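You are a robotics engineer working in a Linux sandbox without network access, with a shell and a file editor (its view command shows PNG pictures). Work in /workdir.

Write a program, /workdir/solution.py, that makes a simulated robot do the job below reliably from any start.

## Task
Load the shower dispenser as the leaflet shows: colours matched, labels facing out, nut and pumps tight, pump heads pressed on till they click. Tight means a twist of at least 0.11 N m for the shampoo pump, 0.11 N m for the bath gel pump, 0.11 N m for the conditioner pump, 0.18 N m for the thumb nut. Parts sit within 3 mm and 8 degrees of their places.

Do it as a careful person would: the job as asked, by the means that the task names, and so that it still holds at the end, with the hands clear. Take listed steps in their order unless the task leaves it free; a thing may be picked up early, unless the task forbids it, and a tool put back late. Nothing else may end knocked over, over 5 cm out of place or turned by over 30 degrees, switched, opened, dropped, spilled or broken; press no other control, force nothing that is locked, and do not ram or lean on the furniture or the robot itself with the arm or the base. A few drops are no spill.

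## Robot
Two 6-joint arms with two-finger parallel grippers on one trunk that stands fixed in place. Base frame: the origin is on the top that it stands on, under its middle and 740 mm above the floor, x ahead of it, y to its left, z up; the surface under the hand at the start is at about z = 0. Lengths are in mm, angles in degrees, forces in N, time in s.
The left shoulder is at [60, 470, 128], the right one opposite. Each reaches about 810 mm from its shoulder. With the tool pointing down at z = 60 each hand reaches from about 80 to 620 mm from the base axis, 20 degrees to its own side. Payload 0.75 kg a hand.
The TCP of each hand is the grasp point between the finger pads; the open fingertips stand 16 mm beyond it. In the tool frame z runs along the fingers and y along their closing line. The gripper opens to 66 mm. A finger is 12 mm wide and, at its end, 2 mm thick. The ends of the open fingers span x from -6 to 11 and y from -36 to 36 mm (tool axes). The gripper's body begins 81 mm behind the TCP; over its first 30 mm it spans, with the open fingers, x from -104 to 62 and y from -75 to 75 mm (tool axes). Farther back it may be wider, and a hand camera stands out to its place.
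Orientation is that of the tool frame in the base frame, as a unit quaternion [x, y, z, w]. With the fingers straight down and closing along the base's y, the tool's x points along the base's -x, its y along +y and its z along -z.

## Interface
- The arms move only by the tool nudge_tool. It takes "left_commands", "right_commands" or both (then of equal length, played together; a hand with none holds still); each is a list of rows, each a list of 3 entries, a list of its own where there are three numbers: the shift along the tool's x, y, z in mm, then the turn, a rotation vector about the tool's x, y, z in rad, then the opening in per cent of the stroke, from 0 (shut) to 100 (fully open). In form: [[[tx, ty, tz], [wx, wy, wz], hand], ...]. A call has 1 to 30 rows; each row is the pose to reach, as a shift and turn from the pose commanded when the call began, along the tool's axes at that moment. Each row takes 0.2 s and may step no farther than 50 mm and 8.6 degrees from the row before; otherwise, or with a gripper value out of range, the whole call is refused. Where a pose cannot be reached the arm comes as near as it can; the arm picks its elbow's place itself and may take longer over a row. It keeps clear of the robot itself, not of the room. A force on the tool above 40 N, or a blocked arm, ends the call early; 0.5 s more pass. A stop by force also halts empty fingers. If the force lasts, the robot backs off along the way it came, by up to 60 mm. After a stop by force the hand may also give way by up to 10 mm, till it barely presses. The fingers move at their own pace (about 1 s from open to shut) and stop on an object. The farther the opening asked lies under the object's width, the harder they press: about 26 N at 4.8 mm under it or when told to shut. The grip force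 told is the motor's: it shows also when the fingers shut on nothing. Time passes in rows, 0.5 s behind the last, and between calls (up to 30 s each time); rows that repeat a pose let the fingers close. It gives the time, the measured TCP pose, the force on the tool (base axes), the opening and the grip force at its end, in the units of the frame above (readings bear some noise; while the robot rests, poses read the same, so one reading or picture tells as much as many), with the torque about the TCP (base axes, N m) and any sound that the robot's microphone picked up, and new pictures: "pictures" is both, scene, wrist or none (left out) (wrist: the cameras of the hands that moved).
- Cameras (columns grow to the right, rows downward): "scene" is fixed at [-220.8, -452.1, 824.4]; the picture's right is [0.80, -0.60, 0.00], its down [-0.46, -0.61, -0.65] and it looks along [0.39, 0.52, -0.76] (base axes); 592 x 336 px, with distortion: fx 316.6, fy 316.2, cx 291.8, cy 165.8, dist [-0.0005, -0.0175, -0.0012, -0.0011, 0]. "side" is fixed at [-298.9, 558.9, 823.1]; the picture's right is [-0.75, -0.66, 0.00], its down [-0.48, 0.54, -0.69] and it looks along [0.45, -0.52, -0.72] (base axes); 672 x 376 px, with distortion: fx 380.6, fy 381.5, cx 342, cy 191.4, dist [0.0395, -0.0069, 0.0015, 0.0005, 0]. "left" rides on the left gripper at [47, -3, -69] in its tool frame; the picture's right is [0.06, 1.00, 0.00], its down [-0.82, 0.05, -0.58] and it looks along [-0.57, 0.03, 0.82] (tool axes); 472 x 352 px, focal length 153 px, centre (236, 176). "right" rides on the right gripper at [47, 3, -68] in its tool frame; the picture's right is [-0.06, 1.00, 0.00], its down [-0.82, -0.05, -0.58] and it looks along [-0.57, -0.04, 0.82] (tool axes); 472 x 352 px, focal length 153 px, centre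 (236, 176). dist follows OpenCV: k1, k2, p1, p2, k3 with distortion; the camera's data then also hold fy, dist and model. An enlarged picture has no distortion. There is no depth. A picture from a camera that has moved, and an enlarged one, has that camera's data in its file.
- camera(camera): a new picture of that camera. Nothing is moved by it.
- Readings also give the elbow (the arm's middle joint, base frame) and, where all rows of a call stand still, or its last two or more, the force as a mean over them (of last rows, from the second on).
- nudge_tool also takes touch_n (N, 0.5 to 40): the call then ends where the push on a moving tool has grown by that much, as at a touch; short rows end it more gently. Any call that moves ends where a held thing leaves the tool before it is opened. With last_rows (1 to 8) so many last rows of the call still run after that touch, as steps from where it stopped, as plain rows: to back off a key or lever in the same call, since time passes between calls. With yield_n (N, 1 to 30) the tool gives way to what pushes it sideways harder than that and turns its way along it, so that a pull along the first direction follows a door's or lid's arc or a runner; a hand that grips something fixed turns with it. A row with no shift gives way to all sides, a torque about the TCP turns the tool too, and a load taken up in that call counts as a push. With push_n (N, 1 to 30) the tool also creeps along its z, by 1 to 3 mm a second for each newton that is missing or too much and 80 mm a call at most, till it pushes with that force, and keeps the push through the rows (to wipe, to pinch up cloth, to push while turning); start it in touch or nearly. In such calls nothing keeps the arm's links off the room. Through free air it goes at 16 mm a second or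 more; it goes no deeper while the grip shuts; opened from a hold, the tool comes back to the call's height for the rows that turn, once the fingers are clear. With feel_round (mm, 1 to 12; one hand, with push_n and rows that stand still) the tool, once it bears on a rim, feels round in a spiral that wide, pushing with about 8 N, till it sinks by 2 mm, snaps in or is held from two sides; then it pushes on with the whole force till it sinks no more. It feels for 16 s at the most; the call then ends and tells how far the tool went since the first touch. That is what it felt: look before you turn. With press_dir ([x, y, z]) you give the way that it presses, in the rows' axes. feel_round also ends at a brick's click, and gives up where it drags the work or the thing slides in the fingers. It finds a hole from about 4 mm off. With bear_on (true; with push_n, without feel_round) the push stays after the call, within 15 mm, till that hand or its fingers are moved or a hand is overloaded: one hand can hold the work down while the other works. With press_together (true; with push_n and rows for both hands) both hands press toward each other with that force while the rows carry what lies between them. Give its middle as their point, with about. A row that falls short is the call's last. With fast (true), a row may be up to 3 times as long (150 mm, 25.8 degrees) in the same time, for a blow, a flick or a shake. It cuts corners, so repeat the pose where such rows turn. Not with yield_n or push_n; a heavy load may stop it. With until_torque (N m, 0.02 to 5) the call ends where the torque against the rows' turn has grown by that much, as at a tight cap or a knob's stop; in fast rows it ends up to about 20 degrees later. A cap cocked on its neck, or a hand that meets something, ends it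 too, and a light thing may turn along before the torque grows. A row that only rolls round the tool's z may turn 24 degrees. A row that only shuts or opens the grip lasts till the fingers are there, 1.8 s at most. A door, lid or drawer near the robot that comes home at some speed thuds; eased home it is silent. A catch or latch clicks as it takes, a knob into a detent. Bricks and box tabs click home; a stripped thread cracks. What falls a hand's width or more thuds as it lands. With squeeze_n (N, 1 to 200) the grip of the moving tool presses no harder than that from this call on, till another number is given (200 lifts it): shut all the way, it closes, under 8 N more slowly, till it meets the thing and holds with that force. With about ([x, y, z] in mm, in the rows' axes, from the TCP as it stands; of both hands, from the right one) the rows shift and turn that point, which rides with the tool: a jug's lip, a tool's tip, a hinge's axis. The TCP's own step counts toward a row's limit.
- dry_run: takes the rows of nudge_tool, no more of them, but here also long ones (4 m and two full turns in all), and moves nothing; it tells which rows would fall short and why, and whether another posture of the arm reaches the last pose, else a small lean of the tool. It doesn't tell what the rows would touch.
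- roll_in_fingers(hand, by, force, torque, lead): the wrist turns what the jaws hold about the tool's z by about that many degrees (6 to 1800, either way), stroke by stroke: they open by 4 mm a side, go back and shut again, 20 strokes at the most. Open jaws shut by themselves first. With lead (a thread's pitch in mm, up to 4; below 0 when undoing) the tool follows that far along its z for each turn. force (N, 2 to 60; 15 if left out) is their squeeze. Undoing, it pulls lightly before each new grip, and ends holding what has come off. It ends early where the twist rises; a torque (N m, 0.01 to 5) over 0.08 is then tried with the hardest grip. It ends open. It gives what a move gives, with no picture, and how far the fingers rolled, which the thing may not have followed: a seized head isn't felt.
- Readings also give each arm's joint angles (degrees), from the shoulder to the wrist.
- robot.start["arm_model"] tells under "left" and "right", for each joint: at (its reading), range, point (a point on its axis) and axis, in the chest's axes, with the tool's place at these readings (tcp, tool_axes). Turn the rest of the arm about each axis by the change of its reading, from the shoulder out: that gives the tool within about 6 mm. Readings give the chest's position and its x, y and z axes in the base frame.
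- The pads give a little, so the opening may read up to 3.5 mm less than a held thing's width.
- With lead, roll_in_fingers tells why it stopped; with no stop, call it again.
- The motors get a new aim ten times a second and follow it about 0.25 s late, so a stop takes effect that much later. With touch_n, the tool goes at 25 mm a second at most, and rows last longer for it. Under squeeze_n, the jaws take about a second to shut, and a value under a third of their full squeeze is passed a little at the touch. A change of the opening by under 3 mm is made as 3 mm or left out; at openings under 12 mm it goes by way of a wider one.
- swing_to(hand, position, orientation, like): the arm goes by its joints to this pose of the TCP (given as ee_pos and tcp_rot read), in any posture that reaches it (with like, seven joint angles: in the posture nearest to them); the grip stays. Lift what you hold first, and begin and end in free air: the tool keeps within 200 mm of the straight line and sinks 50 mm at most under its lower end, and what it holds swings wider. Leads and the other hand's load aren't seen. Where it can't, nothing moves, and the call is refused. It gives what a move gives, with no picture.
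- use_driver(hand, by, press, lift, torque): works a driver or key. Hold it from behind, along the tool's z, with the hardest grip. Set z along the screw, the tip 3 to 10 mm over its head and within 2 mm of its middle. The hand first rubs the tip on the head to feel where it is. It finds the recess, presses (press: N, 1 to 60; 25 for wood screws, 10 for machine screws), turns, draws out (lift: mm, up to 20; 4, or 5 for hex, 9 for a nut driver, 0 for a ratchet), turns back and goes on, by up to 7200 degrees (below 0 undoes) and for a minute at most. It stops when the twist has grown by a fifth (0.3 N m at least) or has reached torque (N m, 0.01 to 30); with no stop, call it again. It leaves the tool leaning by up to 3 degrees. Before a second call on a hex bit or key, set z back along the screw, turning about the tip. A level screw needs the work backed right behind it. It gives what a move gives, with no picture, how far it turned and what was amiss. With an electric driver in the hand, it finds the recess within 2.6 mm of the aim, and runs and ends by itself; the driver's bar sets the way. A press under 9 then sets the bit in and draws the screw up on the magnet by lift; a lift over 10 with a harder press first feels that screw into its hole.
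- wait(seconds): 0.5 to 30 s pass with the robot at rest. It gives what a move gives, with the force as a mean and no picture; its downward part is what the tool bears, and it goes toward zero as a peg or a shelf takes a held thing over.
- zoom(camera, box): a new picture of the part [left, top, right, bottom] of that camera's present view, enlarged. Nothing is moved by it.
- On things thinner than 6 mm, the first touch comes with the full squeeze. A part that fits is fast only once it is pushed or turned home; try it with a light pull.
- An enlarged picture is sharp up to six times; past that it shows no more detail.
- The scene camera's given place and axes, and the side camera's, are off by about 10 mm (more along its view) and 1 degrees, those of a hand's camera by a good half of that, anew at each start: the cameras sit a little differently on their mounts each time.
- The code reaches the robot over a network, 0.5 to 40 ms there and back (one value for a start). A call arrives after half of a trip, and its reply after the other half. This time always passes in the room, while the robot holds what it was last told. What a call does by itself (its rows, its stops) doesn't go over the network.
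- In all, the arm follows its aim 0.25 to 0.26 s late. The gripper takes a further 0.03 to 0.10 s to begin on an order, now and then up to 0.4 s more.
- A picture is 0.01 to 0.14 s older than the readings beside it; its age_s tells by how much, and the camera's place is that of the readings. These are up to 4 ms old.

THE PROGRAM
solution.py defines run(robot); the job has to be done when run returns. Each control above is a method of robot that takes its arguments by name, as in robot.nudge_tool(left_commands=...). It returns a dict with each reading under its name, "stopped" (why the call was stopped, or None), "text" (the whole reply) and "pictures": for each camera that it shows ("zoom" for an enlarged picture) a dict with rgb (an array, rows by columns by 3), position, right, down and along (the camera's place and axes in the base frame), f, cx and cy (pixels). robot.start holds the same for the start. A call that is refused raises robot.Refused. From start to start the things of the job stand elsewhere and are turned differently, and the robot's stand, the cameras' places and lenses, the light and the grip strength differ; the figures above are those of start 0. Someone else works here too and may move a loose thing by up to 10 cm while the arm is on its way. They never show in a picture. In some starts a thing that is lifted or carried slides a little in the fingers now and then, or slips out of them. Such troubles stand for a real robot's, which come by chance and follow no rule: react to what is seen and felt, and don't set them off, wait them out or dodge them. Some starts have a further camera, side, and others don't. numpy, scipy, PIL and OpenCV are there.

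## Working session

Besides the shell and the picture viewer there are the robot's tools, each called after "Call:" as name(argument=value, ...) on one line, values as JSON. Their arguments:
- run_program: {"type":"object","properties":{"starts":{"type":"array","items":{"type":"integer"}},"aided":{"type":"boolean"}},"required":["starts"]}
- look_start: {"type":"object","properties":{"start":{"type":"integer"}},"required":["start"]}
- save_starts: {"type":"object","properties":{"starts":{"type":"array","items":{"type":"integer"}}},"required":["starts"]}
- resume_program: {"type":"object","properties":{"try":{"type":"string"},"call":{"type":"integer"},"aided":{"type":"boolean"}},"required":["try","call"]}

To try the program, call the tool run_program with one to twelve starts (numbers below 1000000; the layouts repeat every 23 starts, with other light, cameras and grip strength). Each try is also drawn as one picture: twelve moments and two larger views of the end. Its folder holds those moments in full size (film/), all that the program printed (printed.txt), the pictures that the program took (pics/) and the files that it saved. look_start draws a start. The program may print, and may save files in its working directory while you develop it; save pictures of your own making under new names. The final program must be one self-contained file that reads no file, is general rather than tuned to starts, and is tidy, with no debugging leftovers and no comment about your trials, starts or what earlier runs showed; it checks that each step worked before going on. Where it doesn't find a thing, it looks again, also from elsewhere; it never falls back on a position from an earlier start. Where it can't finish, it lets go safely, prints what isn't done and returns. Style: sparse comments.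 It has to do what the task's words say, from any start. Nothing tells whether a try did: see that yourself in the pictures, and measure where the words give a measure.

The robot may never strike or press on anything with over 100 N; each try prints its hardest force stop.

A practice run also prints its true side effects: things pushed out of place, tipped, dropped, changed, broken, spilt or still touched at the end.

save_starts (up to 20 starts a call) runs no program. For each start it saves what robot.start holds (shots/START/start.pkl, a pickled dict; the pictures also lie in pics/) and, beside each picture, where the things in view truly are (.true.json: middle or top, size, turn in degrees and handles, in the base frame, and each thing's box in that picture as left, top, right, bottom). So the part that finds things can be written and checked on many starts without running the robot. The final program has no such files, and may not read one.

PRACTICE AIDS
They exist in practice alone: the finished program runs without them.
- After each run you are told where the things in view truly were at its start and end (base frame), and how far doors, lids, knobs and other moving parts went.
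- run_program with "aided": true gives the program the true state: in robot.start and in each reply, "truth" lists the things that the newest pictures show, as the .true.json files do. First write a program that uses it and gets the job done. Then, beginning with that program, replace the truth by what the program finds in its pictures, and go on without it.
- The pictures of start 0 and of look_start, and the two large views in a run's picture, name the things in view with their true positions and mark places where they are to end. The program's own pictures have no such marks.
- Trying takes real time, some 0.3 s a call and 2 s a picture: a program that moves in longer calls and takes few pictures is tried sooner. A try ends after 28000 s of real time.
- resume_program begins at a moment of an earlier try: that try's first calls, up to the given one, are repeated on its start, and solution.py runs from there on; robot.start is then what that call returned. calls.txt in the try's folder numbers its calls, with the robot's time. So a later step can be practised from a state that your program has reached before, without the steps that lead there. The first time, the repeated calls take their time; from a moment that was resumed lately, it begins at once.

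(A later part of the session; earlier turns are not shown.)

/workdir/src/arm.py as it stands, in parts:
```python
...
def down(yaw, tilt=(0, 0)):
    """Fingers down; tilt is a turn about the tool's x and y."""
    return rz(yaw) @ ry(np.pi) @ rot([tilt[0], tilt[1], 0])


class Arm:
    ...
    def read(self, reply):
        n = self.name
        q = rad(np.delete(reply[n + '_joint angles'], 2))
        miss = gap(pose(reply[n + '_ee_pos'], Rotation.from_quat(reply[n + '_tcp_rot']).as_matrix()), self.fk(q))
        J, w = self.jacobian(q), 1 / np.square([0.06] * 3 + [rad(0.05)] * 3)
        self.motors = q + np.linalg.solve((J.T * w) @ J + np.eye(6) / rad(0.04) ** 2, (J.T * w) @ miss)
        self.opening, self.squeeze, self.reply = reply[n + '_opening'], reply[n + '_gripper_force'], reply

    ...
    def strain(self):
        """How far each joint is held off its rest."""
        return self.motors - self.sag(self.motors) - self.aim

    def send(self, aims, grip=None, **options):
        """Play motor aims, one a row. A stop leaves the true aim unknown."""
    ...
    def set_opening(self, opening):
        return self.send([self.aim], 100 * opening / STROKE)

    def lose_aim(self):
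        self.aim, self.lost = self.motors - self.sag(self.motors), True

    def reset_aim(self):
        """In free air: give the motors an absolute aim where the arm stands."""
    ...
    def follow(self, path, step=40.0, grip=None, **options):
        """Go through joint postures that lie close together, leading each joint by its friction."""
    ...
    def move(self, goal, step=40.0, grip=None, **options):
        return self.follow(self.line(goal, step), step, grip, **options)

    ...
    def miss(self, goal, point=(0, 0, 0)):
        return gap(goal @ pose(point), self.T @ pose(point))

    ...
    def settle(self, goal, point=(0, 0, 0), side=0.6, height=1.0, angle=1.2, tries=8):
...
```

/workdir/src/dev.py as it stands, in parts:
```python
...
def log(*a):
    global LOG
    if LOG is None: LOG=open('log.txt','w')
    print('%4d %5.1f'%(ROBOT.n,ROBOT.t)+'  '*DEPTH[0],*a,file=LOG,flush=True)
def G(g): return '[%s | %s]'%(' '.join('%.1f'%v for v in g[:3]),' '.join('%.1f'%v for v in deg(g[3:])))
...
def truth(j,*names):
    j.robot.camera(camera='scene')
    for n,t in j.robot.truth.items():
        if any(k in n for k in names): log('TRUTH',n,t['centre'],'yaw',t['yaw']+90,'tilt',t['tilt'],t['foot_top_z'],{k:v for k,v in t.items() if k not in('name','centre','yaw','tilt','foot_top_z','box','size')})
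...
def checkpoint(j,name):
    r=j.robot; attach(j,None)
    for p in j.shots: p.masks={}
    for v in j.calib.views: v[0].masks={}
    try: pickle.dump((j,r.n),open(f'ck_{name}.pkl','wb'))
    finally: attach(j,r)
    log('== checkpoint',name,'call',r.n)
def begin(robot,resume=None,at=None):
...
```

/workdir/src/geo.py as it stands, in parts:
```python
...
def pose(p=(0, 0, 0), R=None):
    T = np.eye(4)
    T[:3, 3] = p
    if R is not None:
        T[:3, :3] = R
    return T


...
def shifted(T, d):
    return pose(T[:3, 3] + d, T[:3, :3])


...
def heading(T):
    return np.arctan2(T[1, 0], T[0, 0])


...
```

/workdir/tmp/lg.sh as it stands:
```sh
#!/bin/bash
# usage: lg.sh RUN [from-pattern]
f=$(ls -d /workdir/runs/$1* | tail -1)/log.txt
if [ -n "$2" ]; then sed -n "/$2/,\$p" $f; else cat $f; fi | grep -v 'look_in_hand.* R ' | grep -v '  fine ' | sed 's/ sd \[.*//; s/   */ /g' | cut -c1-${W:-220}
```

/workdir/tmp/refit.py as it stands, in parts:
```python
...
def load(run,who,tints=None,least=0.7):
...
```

View /workdir/tmp/a.png

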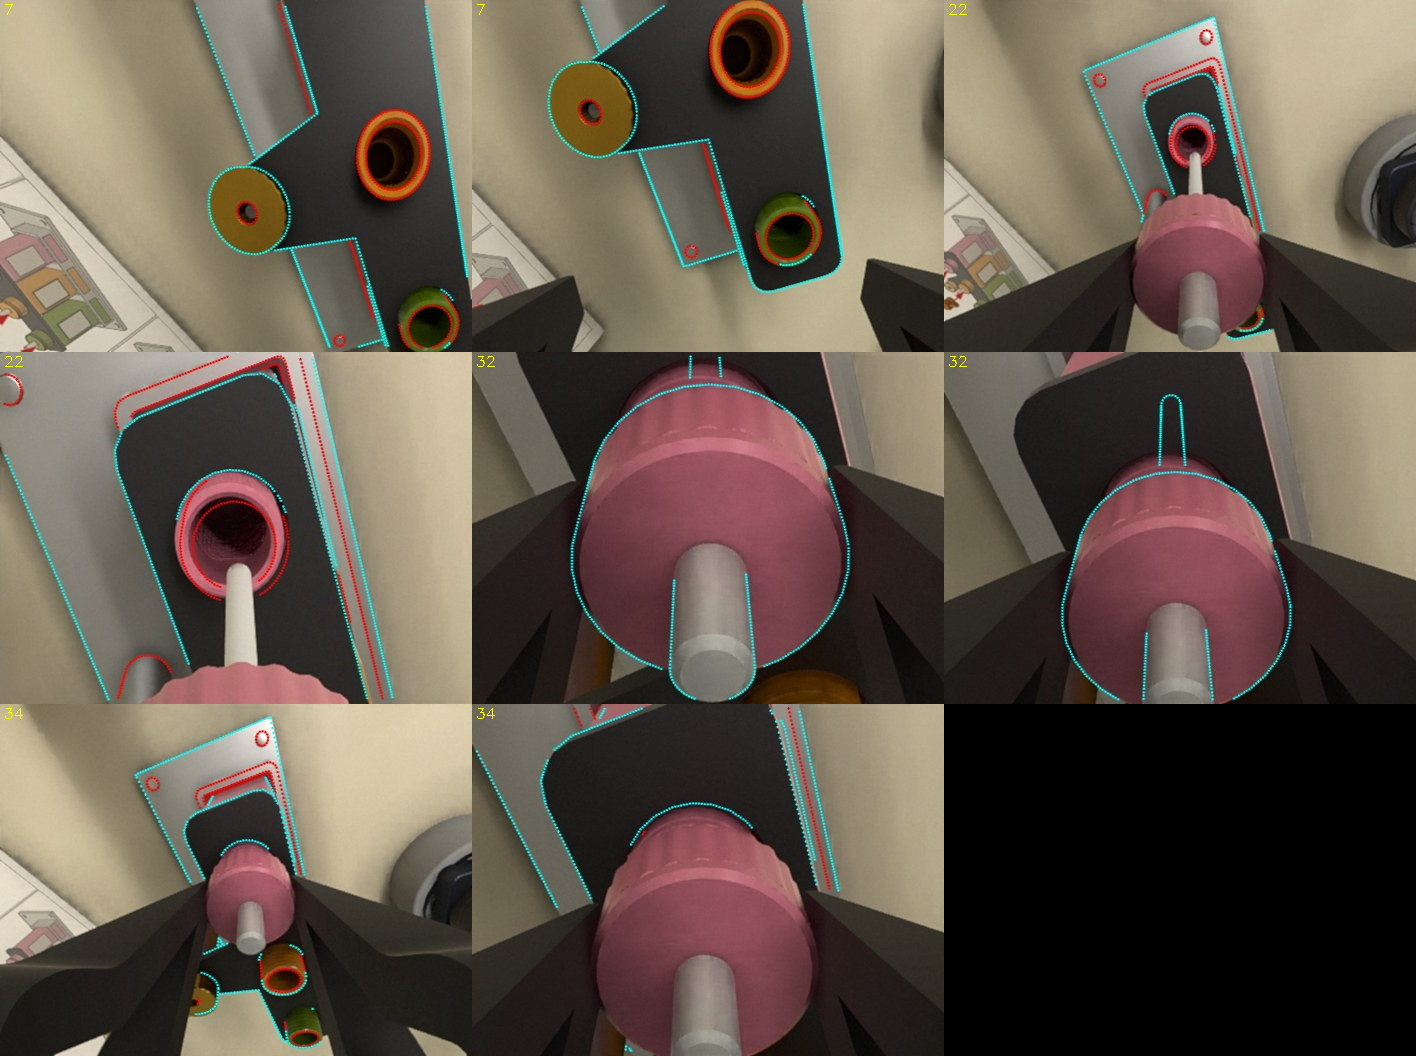

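```bash
cd /workdir; cat > solution.py <<'E'
import sys; sys.path.insert(0,'/workdir/src')
import dev
from dev import *
dev.SAVE=2; dev.FINELOG=False
def run(robot):
    t0=time.time(); j=begin(robot,'/workdir/runs/014_start4/ck_nut_down.pkl',325)
    try:
        arm=j.arms[1]; nut=arm.held
        arm.lose_aim(); arm.grip=100*arm.opening/66; arm.held=None; T=arm.T; arm.move(shifted(T,12*UP),15); arm.reset_aim(); arm.settle(shifted(T,4*UP))
        for k in range(4):
            t1=time.time()
            r=j.robot.roll_in_fingers(hand=arm.name,by=720,lead=1,torque=0.3); arm.read(r); log(time.time()-t1,r['stopped'],r['text'].split('chest axes')[1][55:],r['right_torque'],G(arm.miss(T))); truth(j,'nut')
    except Exception: log(traceback.format_exc()); print(traceback.format_exc()[-600:])
    pickle.dump(j.robot.calls,open('calls.pkl','wb'))
    print('real',round(time.time()-t0),'in calls',round(j.robot.spent))
E
tail -1 runs/015_start4/calls.txt
```

```text
385 513.9 s camera
```

Call:
resume_program(try="runs/015_start4", call=325, aided=true)

```text
start 4: the program ran to its end; ended at 730 s after 12 calls; force stops 0; side effects: none; picture: runs/016_start4/film.png
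truly, at the start (base frame, mm): square shampoo bottle middle [302.0, 197.0, 63.0], turned -95.0 degrees; square bath gel bottle middle [179.0, 120.0, 63.0], turned -82.0 degrees; square conditioner bottle middle [215.0, 323.0, 63.0], turned -94.0 degrees; locking yoke middle [63.0, 221.0, 17.0], turned -64.0 degrees; thumb nut middle [60.0, -104.0, 8.0], turned -63.0 degrees; shampoo pump middle [220.0, -382.0, 79.0], turned -90.0 degrees; bath gel pump middle [220.0, -258.0, 79.0], turned -90.0 degrees; conditioner pump middle [220.0, -320.0, 79.0], turned -90.0 degrees; shampoo pump head middle [91.0, -293.0, 11.0], turned -69.0 degrees; bath gel pump head middle [5.0, -343.0, 11.0], turned -61.0 degrees; conditioner pump head middle [125.0, -193.0, 11.0], turned -118.0 degrees; leaflet middle [457.0, -84.0, 133.0], turned -75.0 degrees
truly, at the end (base frame, mm): square shampoo bottle middle [160.0, 10.0, 71.0], turned -90.0 degrees; square bath gel bottle middle [159.0, -51.0, 71.0], turned -90.0 degrees; square conditioner bottle middle [161.0, -110.0, 71.0], turned -91.0 degrees; locking yoke middle [182.0, -51.0, 116.0], turned -90.0 degrees; thumb nut middle [212.0, -50.0, 126.0], turned 179.0 degrees; shampoo pump middle [220.0, -382.0, 79.0], turned -90.0 degrees; bath gel pump middle [220.0, -258.0, 79.0], turned -90.0 degrees; conditioner pump middle [220.0, -320.0, 79.0], turned -90.0 degrees; shampoo pump head middle [91.0, -293.0, 11.0], turned -69.0 degrees; bath gel pump head middle [5.0, -343.0, 11.0], turned -61.0 degrees; conditioner pump head middle [125.0, -193.0, 11.0], turned -118.0 degrees; leaflet middle [457.0, -84.0, 133.0], turned -75.0 degrees
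real 218 in calls 218
```

```bash
cd /workdir; W=500 tmp/lg.sh 016
```

```text
 329 477.3 < settle True [-0.2 0.2 -0.3 | 0.5 -0.2 -0.0]
 330 538.1 ! roll_in_fingers None ['fingers rolled: 245.0', 'strokes: 6']
 330 538.1 52.560588359832764 None ingers rolled: 245.0
strokes: 6 [0.11, 0.0, 0.02] [2.1 -2.3 -2.0 | 0.6 -0.2 -3.1]
 331 538.1 TRUTH thumb nut [212.0, -50.0, 127.0] yaw 86.0 tilt 0 [120.0, 135.0] {}
 332 610.9 ! roll_in_fingers None ['fingers rolled: 314.0', 'strokes: 4']
 332 610.9 61.3412082195282 None ingers rolled: 314.0
strokes: 4 [-0.07, 0.07, -0.03] [1.7 0.2 0.8 | 0.5 -0.2 -5.7]
 333 610.9 TRUTH thumb nut [212.0, -50.0, 126.0] yaw 139.0 tilt 0 [119.0, 134.0] {}
 334 697.1 ! roll_in_fingers the twist at the wrist rose to the torque asked for ['fingers rolled: 356.0', 'strokes: 6', 'stopped: the twist at the wrist rose to the torque asked for']
 334 697.1 77.17662382125854 the twist at the wrist rose to the torque asked for ingers rolled: 356.0
strokes: 6
stopped: the twist at the wrist rose to the torque asked for [0.07, 0.03, -0.06] [4.7 -9.4 -3.6 | 0.9 -1.0 -14.1]
 335 697.1 TRUTH thumb nut [212.0, -50.0, 126.0] yaw 269.0 tilt 0 [118.0, 133.0] {}
 336 729.9 ! roll_in_fingers the force on the tool changed by as much as was asked; the commanded pose is now the measured one ['stopped: the force on the tool changed by as much as was asked; the commanded pose is now the measured one', 'fingers rolled: 23.0', 'strokes: 1']
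 336 729.9 21.984046459197998 the force on the tool changed by as much as was asked; the commanded pose is now the measured one topped: the force on the tool changed by as much as was asked; the commanded pose is now the measured one
fingers rolled: 23.0
strokes: 1 [-0.27, 0.05, -0.02] [4.7 -11.3 -12.0 | -0.8 -10.7 -172.8]
 337 729.9 TRUTH thumb nut [212.0, -50.0, 126.0] yaw 269.0 tilt 0 [118.0, 133.0] {}
```

```bash
cd /workdir; cat > solution.py <<'E'
import sys; sys.path.insert(0,'/workdir/src')
import dev
from dev import *
dev.SAVE=2; dev.FINELOG=False
def roll(arm,to,**o):
    q=arm.aim.copy(); q[5]=-arm.side*rad(to); n=max(1,int(np.ceil(abs(deg(q[5]-arm.aim[5]))/23)))
    return arm.send([arm.aim+(q-arm.aim)*(k+1)/n for k in range(n)],**o)
def state(arm,T,tag):
    r=arm.reply; n=arm.name
    log(tag,'tq',r[n+'_torque'],'F',r[n+'_ft_force'],'op',arm.opening,arm.squeeze,'d',(arm.T-T)[:3,3].round(1),'ax',deg(arm.T[:2,2]).round(1),'s',deg(arm.strain()),r['stopped'],[k for k in r if 'sound' in k or 'heard' in k])
def run(robot):
    t0=time.time(); j=begin(robot,'/workdir/runs/014_start4/ck_nut_down.pkl',317)
    try:
        arm=j.arms[1]; nut=arm.held; T=arm.T
        arm.follow([arm.ik(shifted(T,-0.3*UP))]); state(arm,T,'relax')
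        for k,f in enumerate([12]*9+[8,16,20,200,200]):
            if k: 
                arm.set_opening(34)
                if k==1: arm.move(shifted(arm.T,2*UP))
                roll(arm,-150); state(arm,T,'back')
                arm.send([arm.aim],0,squeeze_n=f)
            roll(arm,150 if k<9 else -100); state(arm,T,'turn %d'%f); truth(j,'nut')
    except Exception: log(traceback.format_exc()); print(traceback.format_exc()[-600:])
    pickle.dump(j.robot.calls,open('calls.pkl','wb'))
    print('real',round(time.time()-t0),'in calls',round(j.robot.spent))
E
```

```text
(no output)
```

Call:
resume_program(try="runs/014_start4", call=317, aided=true)

```text
start 4: the program ran to its end; ended at 327 s after 69 calls; force stops 0; side effects: none; picture: runs/017_start4/film.png
truly, at the start (base frame, mm): square shampoo bottle middle [302.0, 197.0, 63.0], turned -95.0 degrees; square bath gel bottle middle [179.0, 120.0, 63.0], turned -82.0 degrees; square conditioner bottle middle [215.0, 323.0, 63.0], turned -94.0 degrees; locking yoke middle [63.0, 221.0, 17.0], turned -64.0 degrees; thumb nut middle [60.0, -104.0, 8.0], turned -63.0 degrees; shampoo pump middle [220.0, -382.0, 79.0], turned -90.0 degrees; bath gel pump middle [220.0, -258.0, 79.0], turned -90.0 degrees; conditioner pump middle [220.0, -320.0, 79.0], turned -90.0 degrees; shampoo pump head middle [91.0, -293.0, 11.0], turned -69.0 degrees; bath gel pump head middle [5.0, -343.0, 11.0], turned -61.0 degrees; conditioner pump head middle [125.0, -193.0, 11.0], turned -118.0 degrees; leaflet middle [457.0, -84.0, 133.0], turned -75.0 degrees
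truly, at the end (base frame, mm): square shampoo bottle middle [160.0, 11.0, 71.0], turned -90.0 degrees; square bath gel bottle middle [160.0, -49.0, 71.0], turned -89.0 degrees; square conditioner bottle middle [160.0, -109.0, 71.0], turned -90.0 degrees; locking yoke middle [182.0, -49.0, 116.0], turned -90.0 degrees; thumb nut middle [212.0, -50.0, 127.0], turned 13.0 degrees; shampoo pump middle [220.0, -382.0, 79.0], turned -90.0 degrees; bath gel pump middle [220.0, -258.0, 79.0], turned -90.0 degrees; conditioner pump middle [220.0, -320.0, 79.0], turned -90.0 degrees; shampoo pump head middle [91.0, -293.0, 11.0], turned -69.0 degrees; bath gel pump head middle [5.0, -343.0, 11.0], turned -61.0 degrees; conditioner pump head middle [125.0, -193.0, 11.0], turned -118.0 degrees; leaflet middle [457.0, -84.0, 133.0], turned -75.0 degrees
real 88 in calls 88
```

```bash
cd /workdir; W=500 tmp/lg.sh 017 | grep -v set_open
```

```text
 318 225.1 relax tq [-0.34, 0.21, -0.01] F [4.4, 14.5, 3.4] op 25.5 23.7 d [ 0. -0.1 -0. ] ax [ 0.8 -2.3] s [-0.13 0.65 -0.47 -0.1 0.14 -0.18] None []
 319 227.0 turn 12 tq [-0.24, 0.13, 0.03] F [2.5, 7.3, 3.3] op 25.5 24.5 d [ 0.2 -2.7 -0.4] ax [ 0.6 -2.8] s [-0.25 0.58 -0.27 -0.1 0.57 -0.8 ] None []
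 320 227.0 TRUTH thumb nut [212.0, -50.0, 131.0] yaw 148.0 tilt 0 [124.0, 139.0] {}
 323 232.0 back tq [-0.08, 0.1, -0.01] F [0.6, -0.2, -3.2] op 34.5 0.0 d [-0.4 0.1 2.9] ax [ 0.7 -2. ] s [-0.09 0.59 0.19 0.04 0.02 0.46] None []
 325 236.7 turn 12 tq [-0.3, 0.08, 0.01] F [-0.2, 0.2, 0.3] op 25.8 11.1 d [-0.7 -0.3 3.2] ax [ 0.8 -2.1] s [-0.03 0.55 0.21 -0.02 0.12 -0.78] None []
 326 236.7 TRUTH thumb nut [212.0, -50.0, 130.0] yaw 210.0 tilt 0 [123.0, 138.0] {}
 328 240.9 back tq [0.27, -0.08, 0.03] F [-1.9, -4.8, -4.8] op 33.6 0.0 d [-0.4 0.5 4.5] ax [ 0.9 -1.9] s [-0.01 0.48 0.06 -0.09 0.07 0.29] None []
 330 245.8 turn 12 tq [-0.34, 0.17, 0.0] F [2.0, 3.7, 0.0] op 25.8 10.4 d [-0.8 -0.4 4.8] ax [ 0.7 -2. ] s [-0.07 0.42 0.09 0.08 0.29 -0.49] None []
 331 245.8 TRUTH thumb nut [212.0, -50.0, 130.0] yaw -90.0 tilt 0 [122.0, 137.0] {}
 333 250.0 back tq [-0.34, 0.05, 0.01] F [1.7, 3.2, 0.4] op 33.6 0.1 d [-0.3 1. 5.5] ax [ 0.8 -1.6] s [-0.08 0.35 0.05 0.09 -0.08 0.19] None []
 335 254.5 turn 12 tq [-0.35, 0.17, 0.02] F [0.9, 0.9, 0.4] op 25.8 10.9 d [-0.7 -0.2 5.3] ax [ 0.9 -1.8] s [-0.03 0.3 0.17 -0.02 0.13 -0.59] None []
 336 254.5 TRUTH thumb nut [212.0, -50.0, 129.0] yaw -30.0 tilt 0 [121.0, 136.0] {}
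 338 258.8 back tq [-0.1, 0.11, -0.01] F [2.1, 8.3, -0.4] op 33.6 0.0 d [-0.7 1.1 5.8] ax [ 0.9 -1.5] s [-0.01 0.25 0.15 0.04 -0.19 0.34] None []
 340 263.2 turn 12 tq [-0.31, 0.19, -0.01] F [2.7, 4.8, 0.7] op 25.5 10.7 d [-0.8 -0. 5.7] ax [ 0.9 -1.7] s [-0.03 0.2 0.23 0.02 0.01 -0.47] None []
 341 263.2 TRUTH thumb nut [212.0, -50.0, 128.0] yaw 31.0 tilt 0 [120.0, 135.0] {}
 343 267.5 back tq [-0.13, 0.12, -0.01] F [1.3, 0.0, -1.1] op 33.6 0.1 d [-0.7 0.2 6.4] ax [ 0.9 -1.6] s [-0.03 0.16 0.17 0. 0. 0.44] None []
 345 272.1 turn 12 tq [-0.3, 0.1, -0.01] F [0.2, -0.8, -0.4] op 25.5 11.0 d [-0.7 -0.2 6.6] ax [ 0.9 -1.7] s [-0.04 0.13 0.16 0.01 0.12 -0.48] None []
 346 272.1 TRUTH thumb nut [212.0, -50.0, 127.0] yaw 91.0 tilt 0 [120.0, 135.0] {}
 348 276.4 back tq [-0.05, 0.0, 0.03] F [-1.2, -1.4, -1.6] op 33.6 0.1 d [-0.9 0.3 7.1] ax [ 0.9 -1.5] s [-0.03 0.07 0.17 0.08 -0.01 0.29] None []
 350 280.4 ! nudge_tool stopped in row 7 (right hand): the held thing left the tool; the commanded pose is now the measured one ['stopped in row 7 (right hand): the held thing left the tool; the commanded pose is now the measured one']
 350 280.4 turn 12 tq [0.12, 0.08, -0.02] F [0.1, 0.5, 0.2] op 0.0 12.0 d [13.4 -6.5 7.8] ax [ 1.6 -2.2] s [0. 0. 0. 0. 0. 0.] stopped in row 7 (right hand): the held thing left the tool; the commanded pose is now the measured one []
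 351 280.4 TRUTH thumb nut [212.0, -50.0, 127.0] yaw 111.0 tilt 0 [120.0, 135.0] {}
 353 283.5 back tq [0.26, -0.1, 0.0] F [1.0, 1.6, 1.3] op 33.9 0.0 d [16.8 -5.5 9.4] ax [ 1.9 -1.6] s [-0.32 -0.03 -0.27 -0.09 -0.31 0.72] None []
 355 288.7 turn 12 tq [-0.07, -0.09, 0.03] F [1.1, -0.2, 1.1] op 0.0 17.8 d [15.4 -7. 7.3] ax [ 1.8 -2.1] s [-0.2 -0. 0.11 -0.13 -0.19 -0.3 ] None []
 356 288.7 TRUTH thumb nut [212.0, -50.0, 127.0] yaw 111.0 tilt 0 [120.0, 135.0] {}
 358 293.2 back tq [0.35, -0.2, -0.16] F [3.2, -1.7, -4.0] op 34.2 0.5 d [24.1 -7.6 8.1] ax [ 2.4 -1.5] s [-1.08 -0.08 0.07 -0.55 -0.95 1.48] None []
 360 298.5 turn 12 tq [-0.26, 0.02, 0.01] F [1.3, 3.4, 1.7] op 0.0 0.2 d [13.1 -6.5 8.6] ax [ 1.6 -2.1] s [ 0.03 -0.09 -0.01 0. 0.04 -0.16] None []
 361 298.5 TRUTH thumb nut [212.0, -50.0, 127.0] yaw 57.0 tilt 0 [119.0, 134.0] {}
 363 302.9 back tq [0.19, -0.06, 0.01] F [2.1, 3.3, 2.7] op 33.9 0.0 d [15.8 -4.9 9.1] ax [ 1.9 -1.4] s [-0.21 -0.13 -0.05 -0.02 -0.62 0.68] None []
 365 306.8 turn 8 tq [0.06, 0.01, 0.01] F [-1.1, -1.2, 0.3] op 0.0 9.9 d [12.7 -6.1 8.3] ax [ 1.7 -2. ] s [ 0.1 -0.13 0.1 -0. -0.16 -0.08] None []
 366 306.8 TRUTH thumb nut [212.0, -50.0, 127.0] yaw 73.0 tilt 0 [119.0, 134.0] {}
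 368 309.2 back tq [0.08, 0.0, 0.01] F [-1.1, -1.1, 0.8] op 33.9 0.1 d [15.2 -6.1 9.3] ax [ 1.8 -1.7] s [-0.2 -0.19 0. -0. -0.32 0.56] None []
 370 312.2 turn 16 tq [-0.21, 0.17, -0.03] F [-0.8, -2.0, 0.8] op 0.0 0.0 d [14.3 -7. 9.2] ax [ 1.7 -2. ] s [-0.12 -0.17 -0. -0.02 0.03 -0.18] None []
 371 312.2 TRUTH thumb nut [212.0, -50.0, 127.0] yaw 100.0 tilt 0 [120.0, 135.0] {}
 373 314.6 back tq [0.28, -0.1, 0.03] F [-3.6, -8.7, -2.3] op 33.9 0.1 d [14.4 -7.1 9.4] ax [ 1.6 -2. ] s [-0.18 -0.17 -0.04 0.08 0.09 0.5 ] None []
 375 317.3 turn 20 tq [0.08, 0.01, 0.0] F [0.0, -0.7, 0.0] op 0.0 19.5 d [13.5 -6.2 9.1] ax [ 1.8 -2. ] s [ 0.04 -0.12 -0.06 -0.09 -0.03 -0.06] None []
 376 317.3 TRUTH thumb nut [212.0, -50.0, 127.0] yaw 101.0 tilt 0 [120.0, 135.0] {}
 378 319.8 back tq [-0.18, 0.0, -0.03] F [-0.5, 0.0, 0.0] op 33.9 0.1 d [13.6 -6.7 9.4] ax [ 1.7 -2.1] s [-0.03 -0.13 -0.11 -0.01 0.15 0.52] None []
 380 322.1 turn 200 tq [0.24, -0.09, 0.04] F [-2.3, -7.7, -2.6] op 0.0 18.9 d [13.3 -6.3 9.4] ax [ 1.7 -2.1] s [ 0.03 -0.11 -0.14 -0.02 0.12 -0.01] None []
 381 322.1 TRUTH thumb nut [212.0, -50.0, 127.0] yaw 102.0 tilt 0 [120.0, 135.0] {}
 383 324.6 back tq [0.16, -0.12, 0.02] F [-2.3, -6.1, -2.1] op 33.9 0.1 d [13.2 -5.9 9.3] ax [ 1.6 -1.9] s [ 0.02 -0.1 -0.14 0.08 0.02 0.09] None []
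 385 326.8 turn 200 tq [0.27, -0.01, -0.01] F [0.4, -1.4, -1.2] op 0.0 18.9 d [13.4 -5.6 9. ] ax [ 1.7 -1.8] s [ 0.03 -0.1 -0.08 0.02 -0.15 -0.38] None []
 386 326.8 TRUTH thumb nut [212.0, -50.0, 127.0] yaw 103.0 tilt 0 [120.0, 135.0] {}
```

```bash
cd /workdir; cat > solution.py <<'E'
import sys; sys.path.insert(0,'/workdir/src')
import dev
from dev import *
dev.SAVE=2; dev.FINELOG=False
def roll(arm,to,**o):
    q=arm.aim.copy(); q[5]=-arm.side*rad(to); n=max(1,int(np.ceil(abs(deg(q[5]-arm.aim[5]))/23)))
    return arm.send([arm.aim+(q-arm.aim)*(k+1)/n for k in range(n)],**o)
def state(arm,T,tag):
    r=arm.reply; n=arm.name
    log(tag,'tq',r[n+'_torque'],'F',r[n+'_ft_force'],'op',arm.opening,arm.squeeze,'d',(arm.T-T)[:3,3].round(1),'ax',deg(arm.T[:2,2]).round(1),'s',deg(arm.strain()),r['stopped'],[k for k in r if 'sound' in k or 'heard' in k])
def run(robot):
    t0=time.time(); j=begin(robot,'/workdir/runs/015_start4/ck_pump_down.pkl',385)
    try:
        arm=j.arms[1]; p=arm.held; T=arm.T
        G0=pose((T@arm.hold)[:3,3]+[0,0,19.5],down(heading(T)+np.pi)); drop=0
        for k,f in enumerate([10]*7+[6,8,12,16,20,200]):
            q=arm.ik(shifted(G0,-drop*UP)); aim=q-arm.offset-arm.sag(q); aim[5]=arm.aim[5]
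            arm.set_opening(38); arm.send([aim])
            roll(arm,-150); state(arm,G0,'back')
            arm.send([arm.aim],0,squeeze_n=f)
            roll(arm,150 if k<7 else -110); state(arm,G0,'turn %d'%f); truth(j,'conditioner pump')
            drop=25-j.robot.truth['conditioner pump']['foot_top_z'][0]
    except Exception: log(traceback.format_exc()); print(traceback.format_exc()[-600:])
    pickle.dump(j.robot.calls,open('calls.pkl','wb'))
    print('real',round(time.time()-t0),'in calls',round(j.robot.spent))
E
```

```text
(no output)
```

Call:
resume_program(try="runs/015_start4", call=385, aided=true)

```text
start 4: the program ran to its end; ended at 606 s after 78 calls; force stops 2, the hardest at 57 N; side effects: hk pump c is still touched; picture: runs/018_start4/film.png
truly, at the start (base frame, mm): square shampoo bottle middle [302.0, 197.0, 63.0], turned -95.0 degrees; square bath gel bottle middle [179.0, 120.0, 63.0], turned -82.0 degrees; square conditioner bottle middle [215.0, 323.0, 63.0], turned -94.0 degrees; locking yoke middle [63.0, 221.0, 17.0], turned -64.0 degrees; thumb nut middle [60.0, -104.0, 8.0], turned -63.0 degrees; shampoo pump middle [220.0, -382.0, 79.0], turned -90.0 degrees; bath gel pump middle [220.0, -258.0, 79.0], turned -90.0 degrees; conditioner pump middle [220.0, -320.0, 79.0], turned -90.0 degrees; shampoo pump head middle [91.0, -293.0, 11.0], turned -69.0 degrees; bath gel pump head middle [5.0, -343.0, 11.0], turned -61.0 degrees; conditioner pump head middle [125.0, -193.0, 11.0], turned -118.0 degrees; leaflet middle [457.0, -84.0, 133.0], turned -75.0 degrees
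truly, at the end (base frame, mm): square shampoo bottle middle [159.0, 10.0, 71.0], turned -90.0 degrees; square bath gel bottle middle [160.0, -50.0, 71.0], turned -90.0 degrees; square conditioner bottle middle [159.0, -110.0, 71.0], turned -93.0 degrees; locking yoke middle [181.0, -51.0, 116.0], turned -90.0 degrees; thumb nut middle [212.0, -50.0, 128.0], turned -120.0 degrees; shampoo pump middle [220.0, -382.0, 79.0], turned -90.0 degrees; bath gel pump middle [220.0, -258.0, 79.0], turned -90.0 degrees; conditioner pump middle [159.0, -110.0, 85.0], turned -129.0 degrees; shampoo pump head middle [91.0, -293.0, 11.0], turned -69.0 degrees; bath gel pump head middle [5.0, -343.0, 11.0], turned -61.0 degrees; conditioner pump head middle [125.0, -193.0, 11.0], turned -118.0 degrees; leaflet middle [457.0, -84.0, 133.0], turned -75.0 degrees
real 106 in calls 106
```

```bash
cd /workdir; W=500 tmp/lg.sh 018 | grep -v 'set_open\|head'
```

```text
 388 517.6 back tq [0.32, 0.01, 0.01] F [-1.5, -6.3, -2.9] op 37.8 0.1 d [-0.4 -0.3 -0.8] ax [-0. -0.2] s [ 0.07 0.04 0.08 -0.04 0.02 0.44] None []
 390 522.0 turn 10 tq [-0.17, -0.02, -0.02] F [0.6, 0.4, 0.2] op 30.0 8.9 d [ 0.8 -0.6 -0.4] ax [ 0.1 -0.1] s [-0.09 -0.01 0.07 -0.12 0.01 -0.36] None []
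 391 522.0 TRUTH conditioner pump [161.0, -110.0, 95.0] yaw 97.0 tilt 1 [25.0, 164.0] {}
 394 527.0 back tq [0.26, 0.0, -0.02] F [-0.6, -3.3, -2.2] op 38.1 0.1 d [ 0.6 -0.7 -0.1] ax [-0. -0.1] s [-0.12 -0. 0. -0.01 0.14 0.47] None []
 396 531.6 turn 10 tq [-0.08, -0.09, 0.01] F [-0.4, 0.6, 0.3] op 30.3 9.5 d [ 0.5 -0.2 0. ] ax [0. 0.] s [-0.07 -0.04 0.04 -0.04 -0.05 -0.59] None []
 397 531.6 TRUTH conditioner pump [160.0, -110.0, 92.0] yaw 158.0 tilt 0 [23.0, 161.0] {}
 400 537.0 back tq [0.05, 0.0, -0.03] F [-0.4, 0.3, -0.6] op 38.1 0.2 d [ 0.8 0.1 -0.8] ax [0.1 0.2] s [-0.07 -0.14 -0.07 -0.08 0. 0.43] None []
 402 541.4 turn 10 tq [-0.33, -0.02, 0.2] F [-0.2, 1.9, 0.9] op 30.3 9.3 d [ 0.4 -0. -1.2] ax [0.1 0.1] s [-0.04 -0.13 -0.01 -0.04 -0.03 -1.28] None []
 403 541.4 TRUTH conditioner pump [161.0, -110.0, 89.0] yaw 222.0 tilt 1 [20.0, 158.0] {}
 406 546.4 back tq [-0.09, -0.01, 0.0] F [-0.1, 0.0, 1.9] op 38.4 0.1 d [ 0.2 1.1 -1.6] ax [0.1 0.5] s [ 0. -0.28 -0.32 0.01 0.1 0.2 ] None []
 408 551.4 turn 10 tq [-0.14, 0.12, 0.13] F [3.2, 10.9, 0.3] op 21.9 6.8 d [ 0.3 6. -3. ] ax [0.4 1.5] s [ 0.21 -0.01 -0.38 -0.03 -1.15 -1.08] None []
 409 551.4 TRUTH conditioner pump [163.0, -113.0, 86.0] yaw -29.0 tilt 3 [16.0, 156.0] {}
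 412 556.7 back tq [0.08, -0.06, 0.01] F [0.1, 1.2, 1.4] op 38.1 0.1 d [ 0.6 1.1 -7. ] ax [0.2 0.4] s [-0.01 -0.19 -0.17 -0.07 -0.13 0.16] None []
 414 560.0 ! nudge_tool stopped in row 9 (right hand): the held thing left the tool; the commanded pose is now the measured one ['stopped in row 9 (right hand): the held thing left the tool; the commanded pose is now the measured one']
 414 560.0 turn 10 tq [-0.22, 0.18, -0.05] F [-2.4, -4.1, 0.0] op 2.1 0.0 d [ 11.1 -22. -4.2] ax [ 0.3 -3.6] s [0. 0. 0. 0. 0. 0.] stopped in row 9 (right hand): the held thing left the tool; the commanded pose is now the measured one []
 415 560.0 TRUTH conditioner pump [160.0, -110.0, 85.0] yaw -35.0 tilt 0 [16.0, 154.0] {}
 418 563.8 back tq [0.27, 0.04, -0.02] F [-1.5, -5.0, -1.2] op 38.1 0.0 d [ 1.8 0.8 -7.7] ax [0.5 0.7] s [-0.08 -0.35 0.19 -0.33 -0.65 0.51] None []
 420 567.3 ! nudge_tool stopped in row 9 (right hand): the force on the tool passed its limit at 54 N (the readings are from after the stop); the commanded pose is now the measured one ['stops so far: 1, the hardest at 54 N', 'stopped in row 9 (right hand): the force on the tool passed its limit at 54 N (the readings are from after the stop); the commanded pose is now the measured one']
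 420 567.3 turn 10 tq [-0.29, 0.01, 0.0] F [-0.4, -0.8, 1.2] op 14.1 0.1 d [ 15.1 -21. -5.2] ax [ 0.8 -3. ] s [0. 0. 0. 0. 0. 0.] stopped in row 9 (right hand): the force on the tool passed its limit at 54 N (the readings are from after the stop); the commanded pose is now the measured one []
 421 567.3 TRUTH conditioner pump [160.0, -110.0, 85.0] yaw -36.0 tilt 0 [16.0, 154.0] {}
 424 571.1 back tq [-0.07, -0.05, 0.02] F [-0.3, -1.0, -0.2] op 38.1 0.1 d [ 0.8 0. -9.1] ax [0.1 0.1] s [-0.06 -0.03 0.05 -0.14 -0.14 0.64] None []
 426 574.6 ! nudge_tool stopped in row 9 (right hand): the force on the tool passed its limit at 57 N (the readings are from after the stop); the commanded pose is now the measured one ['stops so far: 2, the hardest at 57 N', 'stopped in row 9 (right hand): the force on the tool passed its limit at 57 N (the readings are from after the stop); the commanded pose is now the measured one']
 426 574.6 turn 10 tq [-0.13, 0.12, -0.04] F [-1.3, -5.8, -0.8] op 10.8 0.0 d [ 10.9 -22.3 -6.8] ax [ 0. -4.] s [0. 0. 0. 0. 0. 0.] stopped in row 9 (right hand): the force on the tool passed its limit at 57 N (the readings are from after the stop); the commanded pose is now the measured one []
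 427 574.6 TRUTH conditioner pump [160.0, -110.0, 85.0] yaw -36.0 tilt 0 [16.0, 154.0] {}
 430 578.6 back tq [-0.29, 0.02, -0.01] F [-1.3, -3.3, -0.5] op 38.1 0.1 d [ 1.6 -0.7 -9.4] ax [0.1 0.2] s [-0.23 -0.15 0.26 -0.09 -0.31 -0.2 ] None []
 432 580.8 turn 6 tq [0.21, -0.02, 0.11] F [-1.8, -7.5, -0.4] op 30.0 6.4 d [ 3.8 -0.7 -9.1] ax [0.3 0.3] s [-0.49 -0.15 0.2 -0.22 -0.41 -1.16] None []
 433 580.8 TRUTH conditioner pump [160.0, -110.0, 85.0] yaw -37.0 tilt 0 [16.0, 154.0] {}
 436 583.4 back tq [-0.14, 0.11, -0.02] F [0.8, 1.1, 1.0] op 37.8 0.1 d [ 2.9 -0.3 -9.1] ax [0.1 0.3] s [-0.43 -0.13 0.17 -0.04 -0.41 -0.02] None []
 438 586.4 turn 8 tq [0.06, -0.14, 0.12] F [1.6, -2.0, 0.2] op 29.1 7.0 d [ 5.9 -0.4 -8.8] ax [0.5 0.4] s [-0.67 -0.11 0.1 -0.44 -0.49 -0.89] None []
 439 586.4 TRUTH conditioner pump [159.0, -110.0, 85.0] yaw -37.0 tilt 1 [16.0, 154.0] {}
 442 589.0 back tq [0.19, 0.05, 0.01] F [-1.3, -5.7, -1.9] op 38.1 0.0 d [ 2.5 0.5 -8.8] ax [0.2 0.4] s [-0.31 -0.08 0.04 -0.06 -0.4 0.2 ] None []
 444 591.6 turn 12 tq [0.16, -0.14, 0.11] F [1.9, -1.9, -0.9] op 28.8 10.6 d [ 5.6 -0.4 -8.5] ax [0.5 0.2] s [-0.6 -0.01 -0.1 -0.5 -0.19 -0.9 ] None []
 445 591.6 TRUTH conditioner pump [159.0, -110.0, 85.0] yaw -37.0 tilt 1 [16.0, 154.0] {}
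 448 594.2 back tq [-0.26, 0.11, -0.04] F [-0.2, -0.3, 1.2] op 37.8 0.1 d [ 1.8 1. -8.5] ax [0.2 0.3] s [-0.17 0.03 -0.16 -0.13 -0.19 0.32] None []
 450 596.4 turn 16 tq [0.24, -0.12, 0.19] F [1.7, -3.3, 0.9] op 27.0 13.5 d [ 8.5 0.1 -8.3] ax [0.8 0.4] s [-0.89 0.04 -0.19 -0.71 -0.43 -1.18] None []
 451 596.4 TRUTH conditioner pump [159.0, -110.0, 85.0] yaw -37.0 tilt 1 [16.0, 155.0] {}
 454 599.4 back tq [0.19, 0.02, -0.03] F [-0.5, -3.2, -0.7] op 38.1 0.0 d [ 3.2 1.3 -8.4] ax [0.2 0.4] s [-0.38 0.04 -0.18 -0.11 -0.35 0.12] None []
 456 601.8 turn 20 tq [0.22, -0.11, 0.19] F [1.1, -3.6, -0.3] op 27.3 16.4 d [ 7.8 0.1 -8.6] ax [0.5 0.3] s [-0.94 0.07 -0.19 -0.42 -0.37 -1.18] None []
 457 601.8 TRUTH conditioner pump [159.0, -110.0, 85.0] yaw -38.0 tilt 1 [16.0, 155.0] {}
 460 604.4 back tq [0.2, 0.0, -0.04] F [0.3, -1.1, -0.7] op 38.4 0.0 d [ 3.5 1.1 -8.5] ax [0.2 0.4] s [-0.45 0.04 -0.18 -0.06 -0.32 0.13] None []
 462 606.2 turn 200 tq [0.3, -0.02, 0.14] F [3.0, -1.2, 1.7] op 27.0 23.3 d [ 8.4 0.2 -8.7] ax [0.6 0.4] s [-0.96 0.08 -0.18 -0.54 -0.45 -1.49] None []
 463 606.2 TRUTH conditioner pump [159.0, -110.0, 85.0] yaw -39.0 tilt 1 [16.0, 154.0] {}
```

```bash
cd /workdir; python3 - <<'E'
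import pickle,glob,re,collections
c=collections.Counter()
for f in glob.glob('runs/01[3-8]*/calls.pkl'):
    for n,name,k,r in pickle.load(open(f,'rb')):
        for l in r.get('text','').split('\n'):
            if not l.startswith(('left_','right_','time_s','chest')): c[re.sub(r'[-\d.]+','#',l)[:110]]+=1
for k,v in c.most_common(20): print(v,k)
E
cat > solution.py <<'E'
import sys; sys.path.insert(0,'/workdir/src')
import dev
from dev import *
dev.SAVE=2; dev.FINELOG=False
def roll(arm,to,step=23,**o):
    q=arm.aim.copy(); q[5]=-arm.side*rad(to); n=max(1,int(np.ceil(abs(deg(q[5]-arm.aim[5]))/step)))
    return arm.send([arm.aim+(q-arm.aim)*(k+1)/n for k in range(n)],**o)
def state(arm,T,tag):
    r=arm.reply; n=arm.name; t=[t for t in r['truth'] if t['name']=='conditioner pump']; t=t and (t[0]['foot_top_z'],t[0]['yaw'],t[0]['tilt'])
    log(tag,'q6 %.1f'%deg(arm.motors[5]),'tq',r[n+'_torque'][2],'F',r[n+'_ft_force'],'op',arm.opening,arm.squeeze,'d',(arm.T-T)[:3,3].round(1),'s',deg(arm.strain()),t)
def run(robot):
    t0=time.time(); j=begin(robot,'/workdir/runs/015_start4/ck_pump_down.pkl',385)
    try:
        arm=j.arms[1]; p=arm.held; T=arm.T
        G0=pose((T@arm.hold)[:3,3]+[0,0,19.5],down(heading(T)+np.pi)); drop=0
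        def centre(drop):
            q=arm.ik(shifted(G0,-drop*UP)); aim=q-arm.offset-arm.sag(q); aim[5]=arm.aim[5]; arm.send([aim])
        for k in range(6):
            centre(drop); arm.set_opening(38); arm.reset_aim(); centre(drop)
            roll(arm,-150); state(arm,G0,'back')
            arm.send([arm.aim],0,squeeze_n=200); centre(drop+4)
            for to in(-90,-30,30,90,150):
                ok=roll(arm,to,15,until_torque=0.12); state(arm,G0,'turn')
                if not ok: break
            truth(j,'conditioner pump')
            drop=25-j.robot.truth['conditioner pump']['foot_top_z'][0]
            if not ok and drop>8: break
        arm.set_opening(38); arm.reset_aim(); centre(drop); roll(arm,0); state(arm,G0,'back'); arm.set_opening(0); checkpoint(j,'tight')
        for a in list(range(1,9))+list(range(7,-16,-2)):
            roll(arm,a); state(arm,G0,'step %d'%a)
    except Exception: log(traceback.format_exc()); print(traceback.format_exc()[-600:])
    pickle.dump(j.robot.calls,open('calls.pkl','wb'))
    print('real',round(time.time()-t0),'in calls',round(j.robot.spent))
E
```

```text
281 # times; it has an f, cx and cy of its own
212 right joints allow a turn about the tool's z of: [#, #]
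212 left joints allow a turn about the tool's z of: [#, #]
91 taken
36 stops so far: #, the hardest at # N
8 fingers rolled: #
8 strokes: #
2 stopped in row # (right hand): the held thing left the tool; the commanded pose is now the measured one
2 stopped in row # (right hand): the force on the tool passed its limit at # N (the readings are from after the 
1 stopped: the twist at the wrist rose to the torque asked for
1 stopped: the force on the tool changed by as much as was asked; the commanded pose is now the measured one
```

Call:
resume_program(try="runs/015_start4", call=385, aided=true)

```text
start 4: the program ran to its end; ended at 606 s after 91 calls; force stops 0; side effects: hk pump c is still touched; picture: runs/019_start4/film.png
truly, at the start (base frame, mm): square shampoo bottle middle [302.0, 197.0, 63.0], turned -95.0 degrees; square bath gel bottle middle [179.0, 120.0, 63.0], turned -82.0 degrees; square conditioner bottle middle [215.0, 323.0, 63.0], turned -94.0 degrees; locking yoke middle [63.0, 221.0, 17.0], turned -64.0 degrees; thumb nut middle [60.0, -104.0, 8.0], turned -63.0 degrees; shampoo pump middle [220.0, -382.0, 79.0], turned -90.0 degrees; bath gel pump middle [220.0, -258.0, 79.0], turned -90.0 degrees; conditioner pump middle [220.0, -320.0, 79.0], turned -90.0 degrees; shampoo pump head middle [91.0, -293.0, 11.0], turned -69.0 degrees; bath gel pump head middle [5.0, -343.0, 11.0], turned -61.0 degrees; conditioner pump head middle [125.0, -193.0, 11.0], turned -118.0 degrees; leaflet middle [457.0, -84.0, 133.0], turned -75.0 degrees
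truly, at the end (base frame, mm): square shampoo bottle middle [159.0, 10.0, 71.0], turned -90.0 degrees; square bath gel bottle middle [160.0, -50.0, 71.0], turned -90.0 degrees; square conditioner bottle middle [160.0, -110.0, 71.0], turned -88.0 degrees; locking yoke middle [181.0, -50.0, 116.0], turned -89.0 degrees; thumb nut middle [212.0, -50.0, 128.0], turned -121.0 degrees; shampoo pump middle [220.0, -382.0, 79.0], turned -90.0 degrees; bath gel pump middle [220.0, -258.0, 79.0], turned -90.0 degrees; conditioner pump middle [160.0, -110.0, 85.0], turned -104.0 degrees; shampoo pump head middle [91.0, -293.0, 11.0], turned -69.0 degrees; bath gel pump head middle [5.0, -343.0, 11.0], turned -61.0 degrees; conditioner pump head middle [125.0, -193.0, 11.0], turned -118.0 degrees; leaflet middle [457.0, -84.0, 133.0], turned -75.0 degrees
real 99 in calls 99
```

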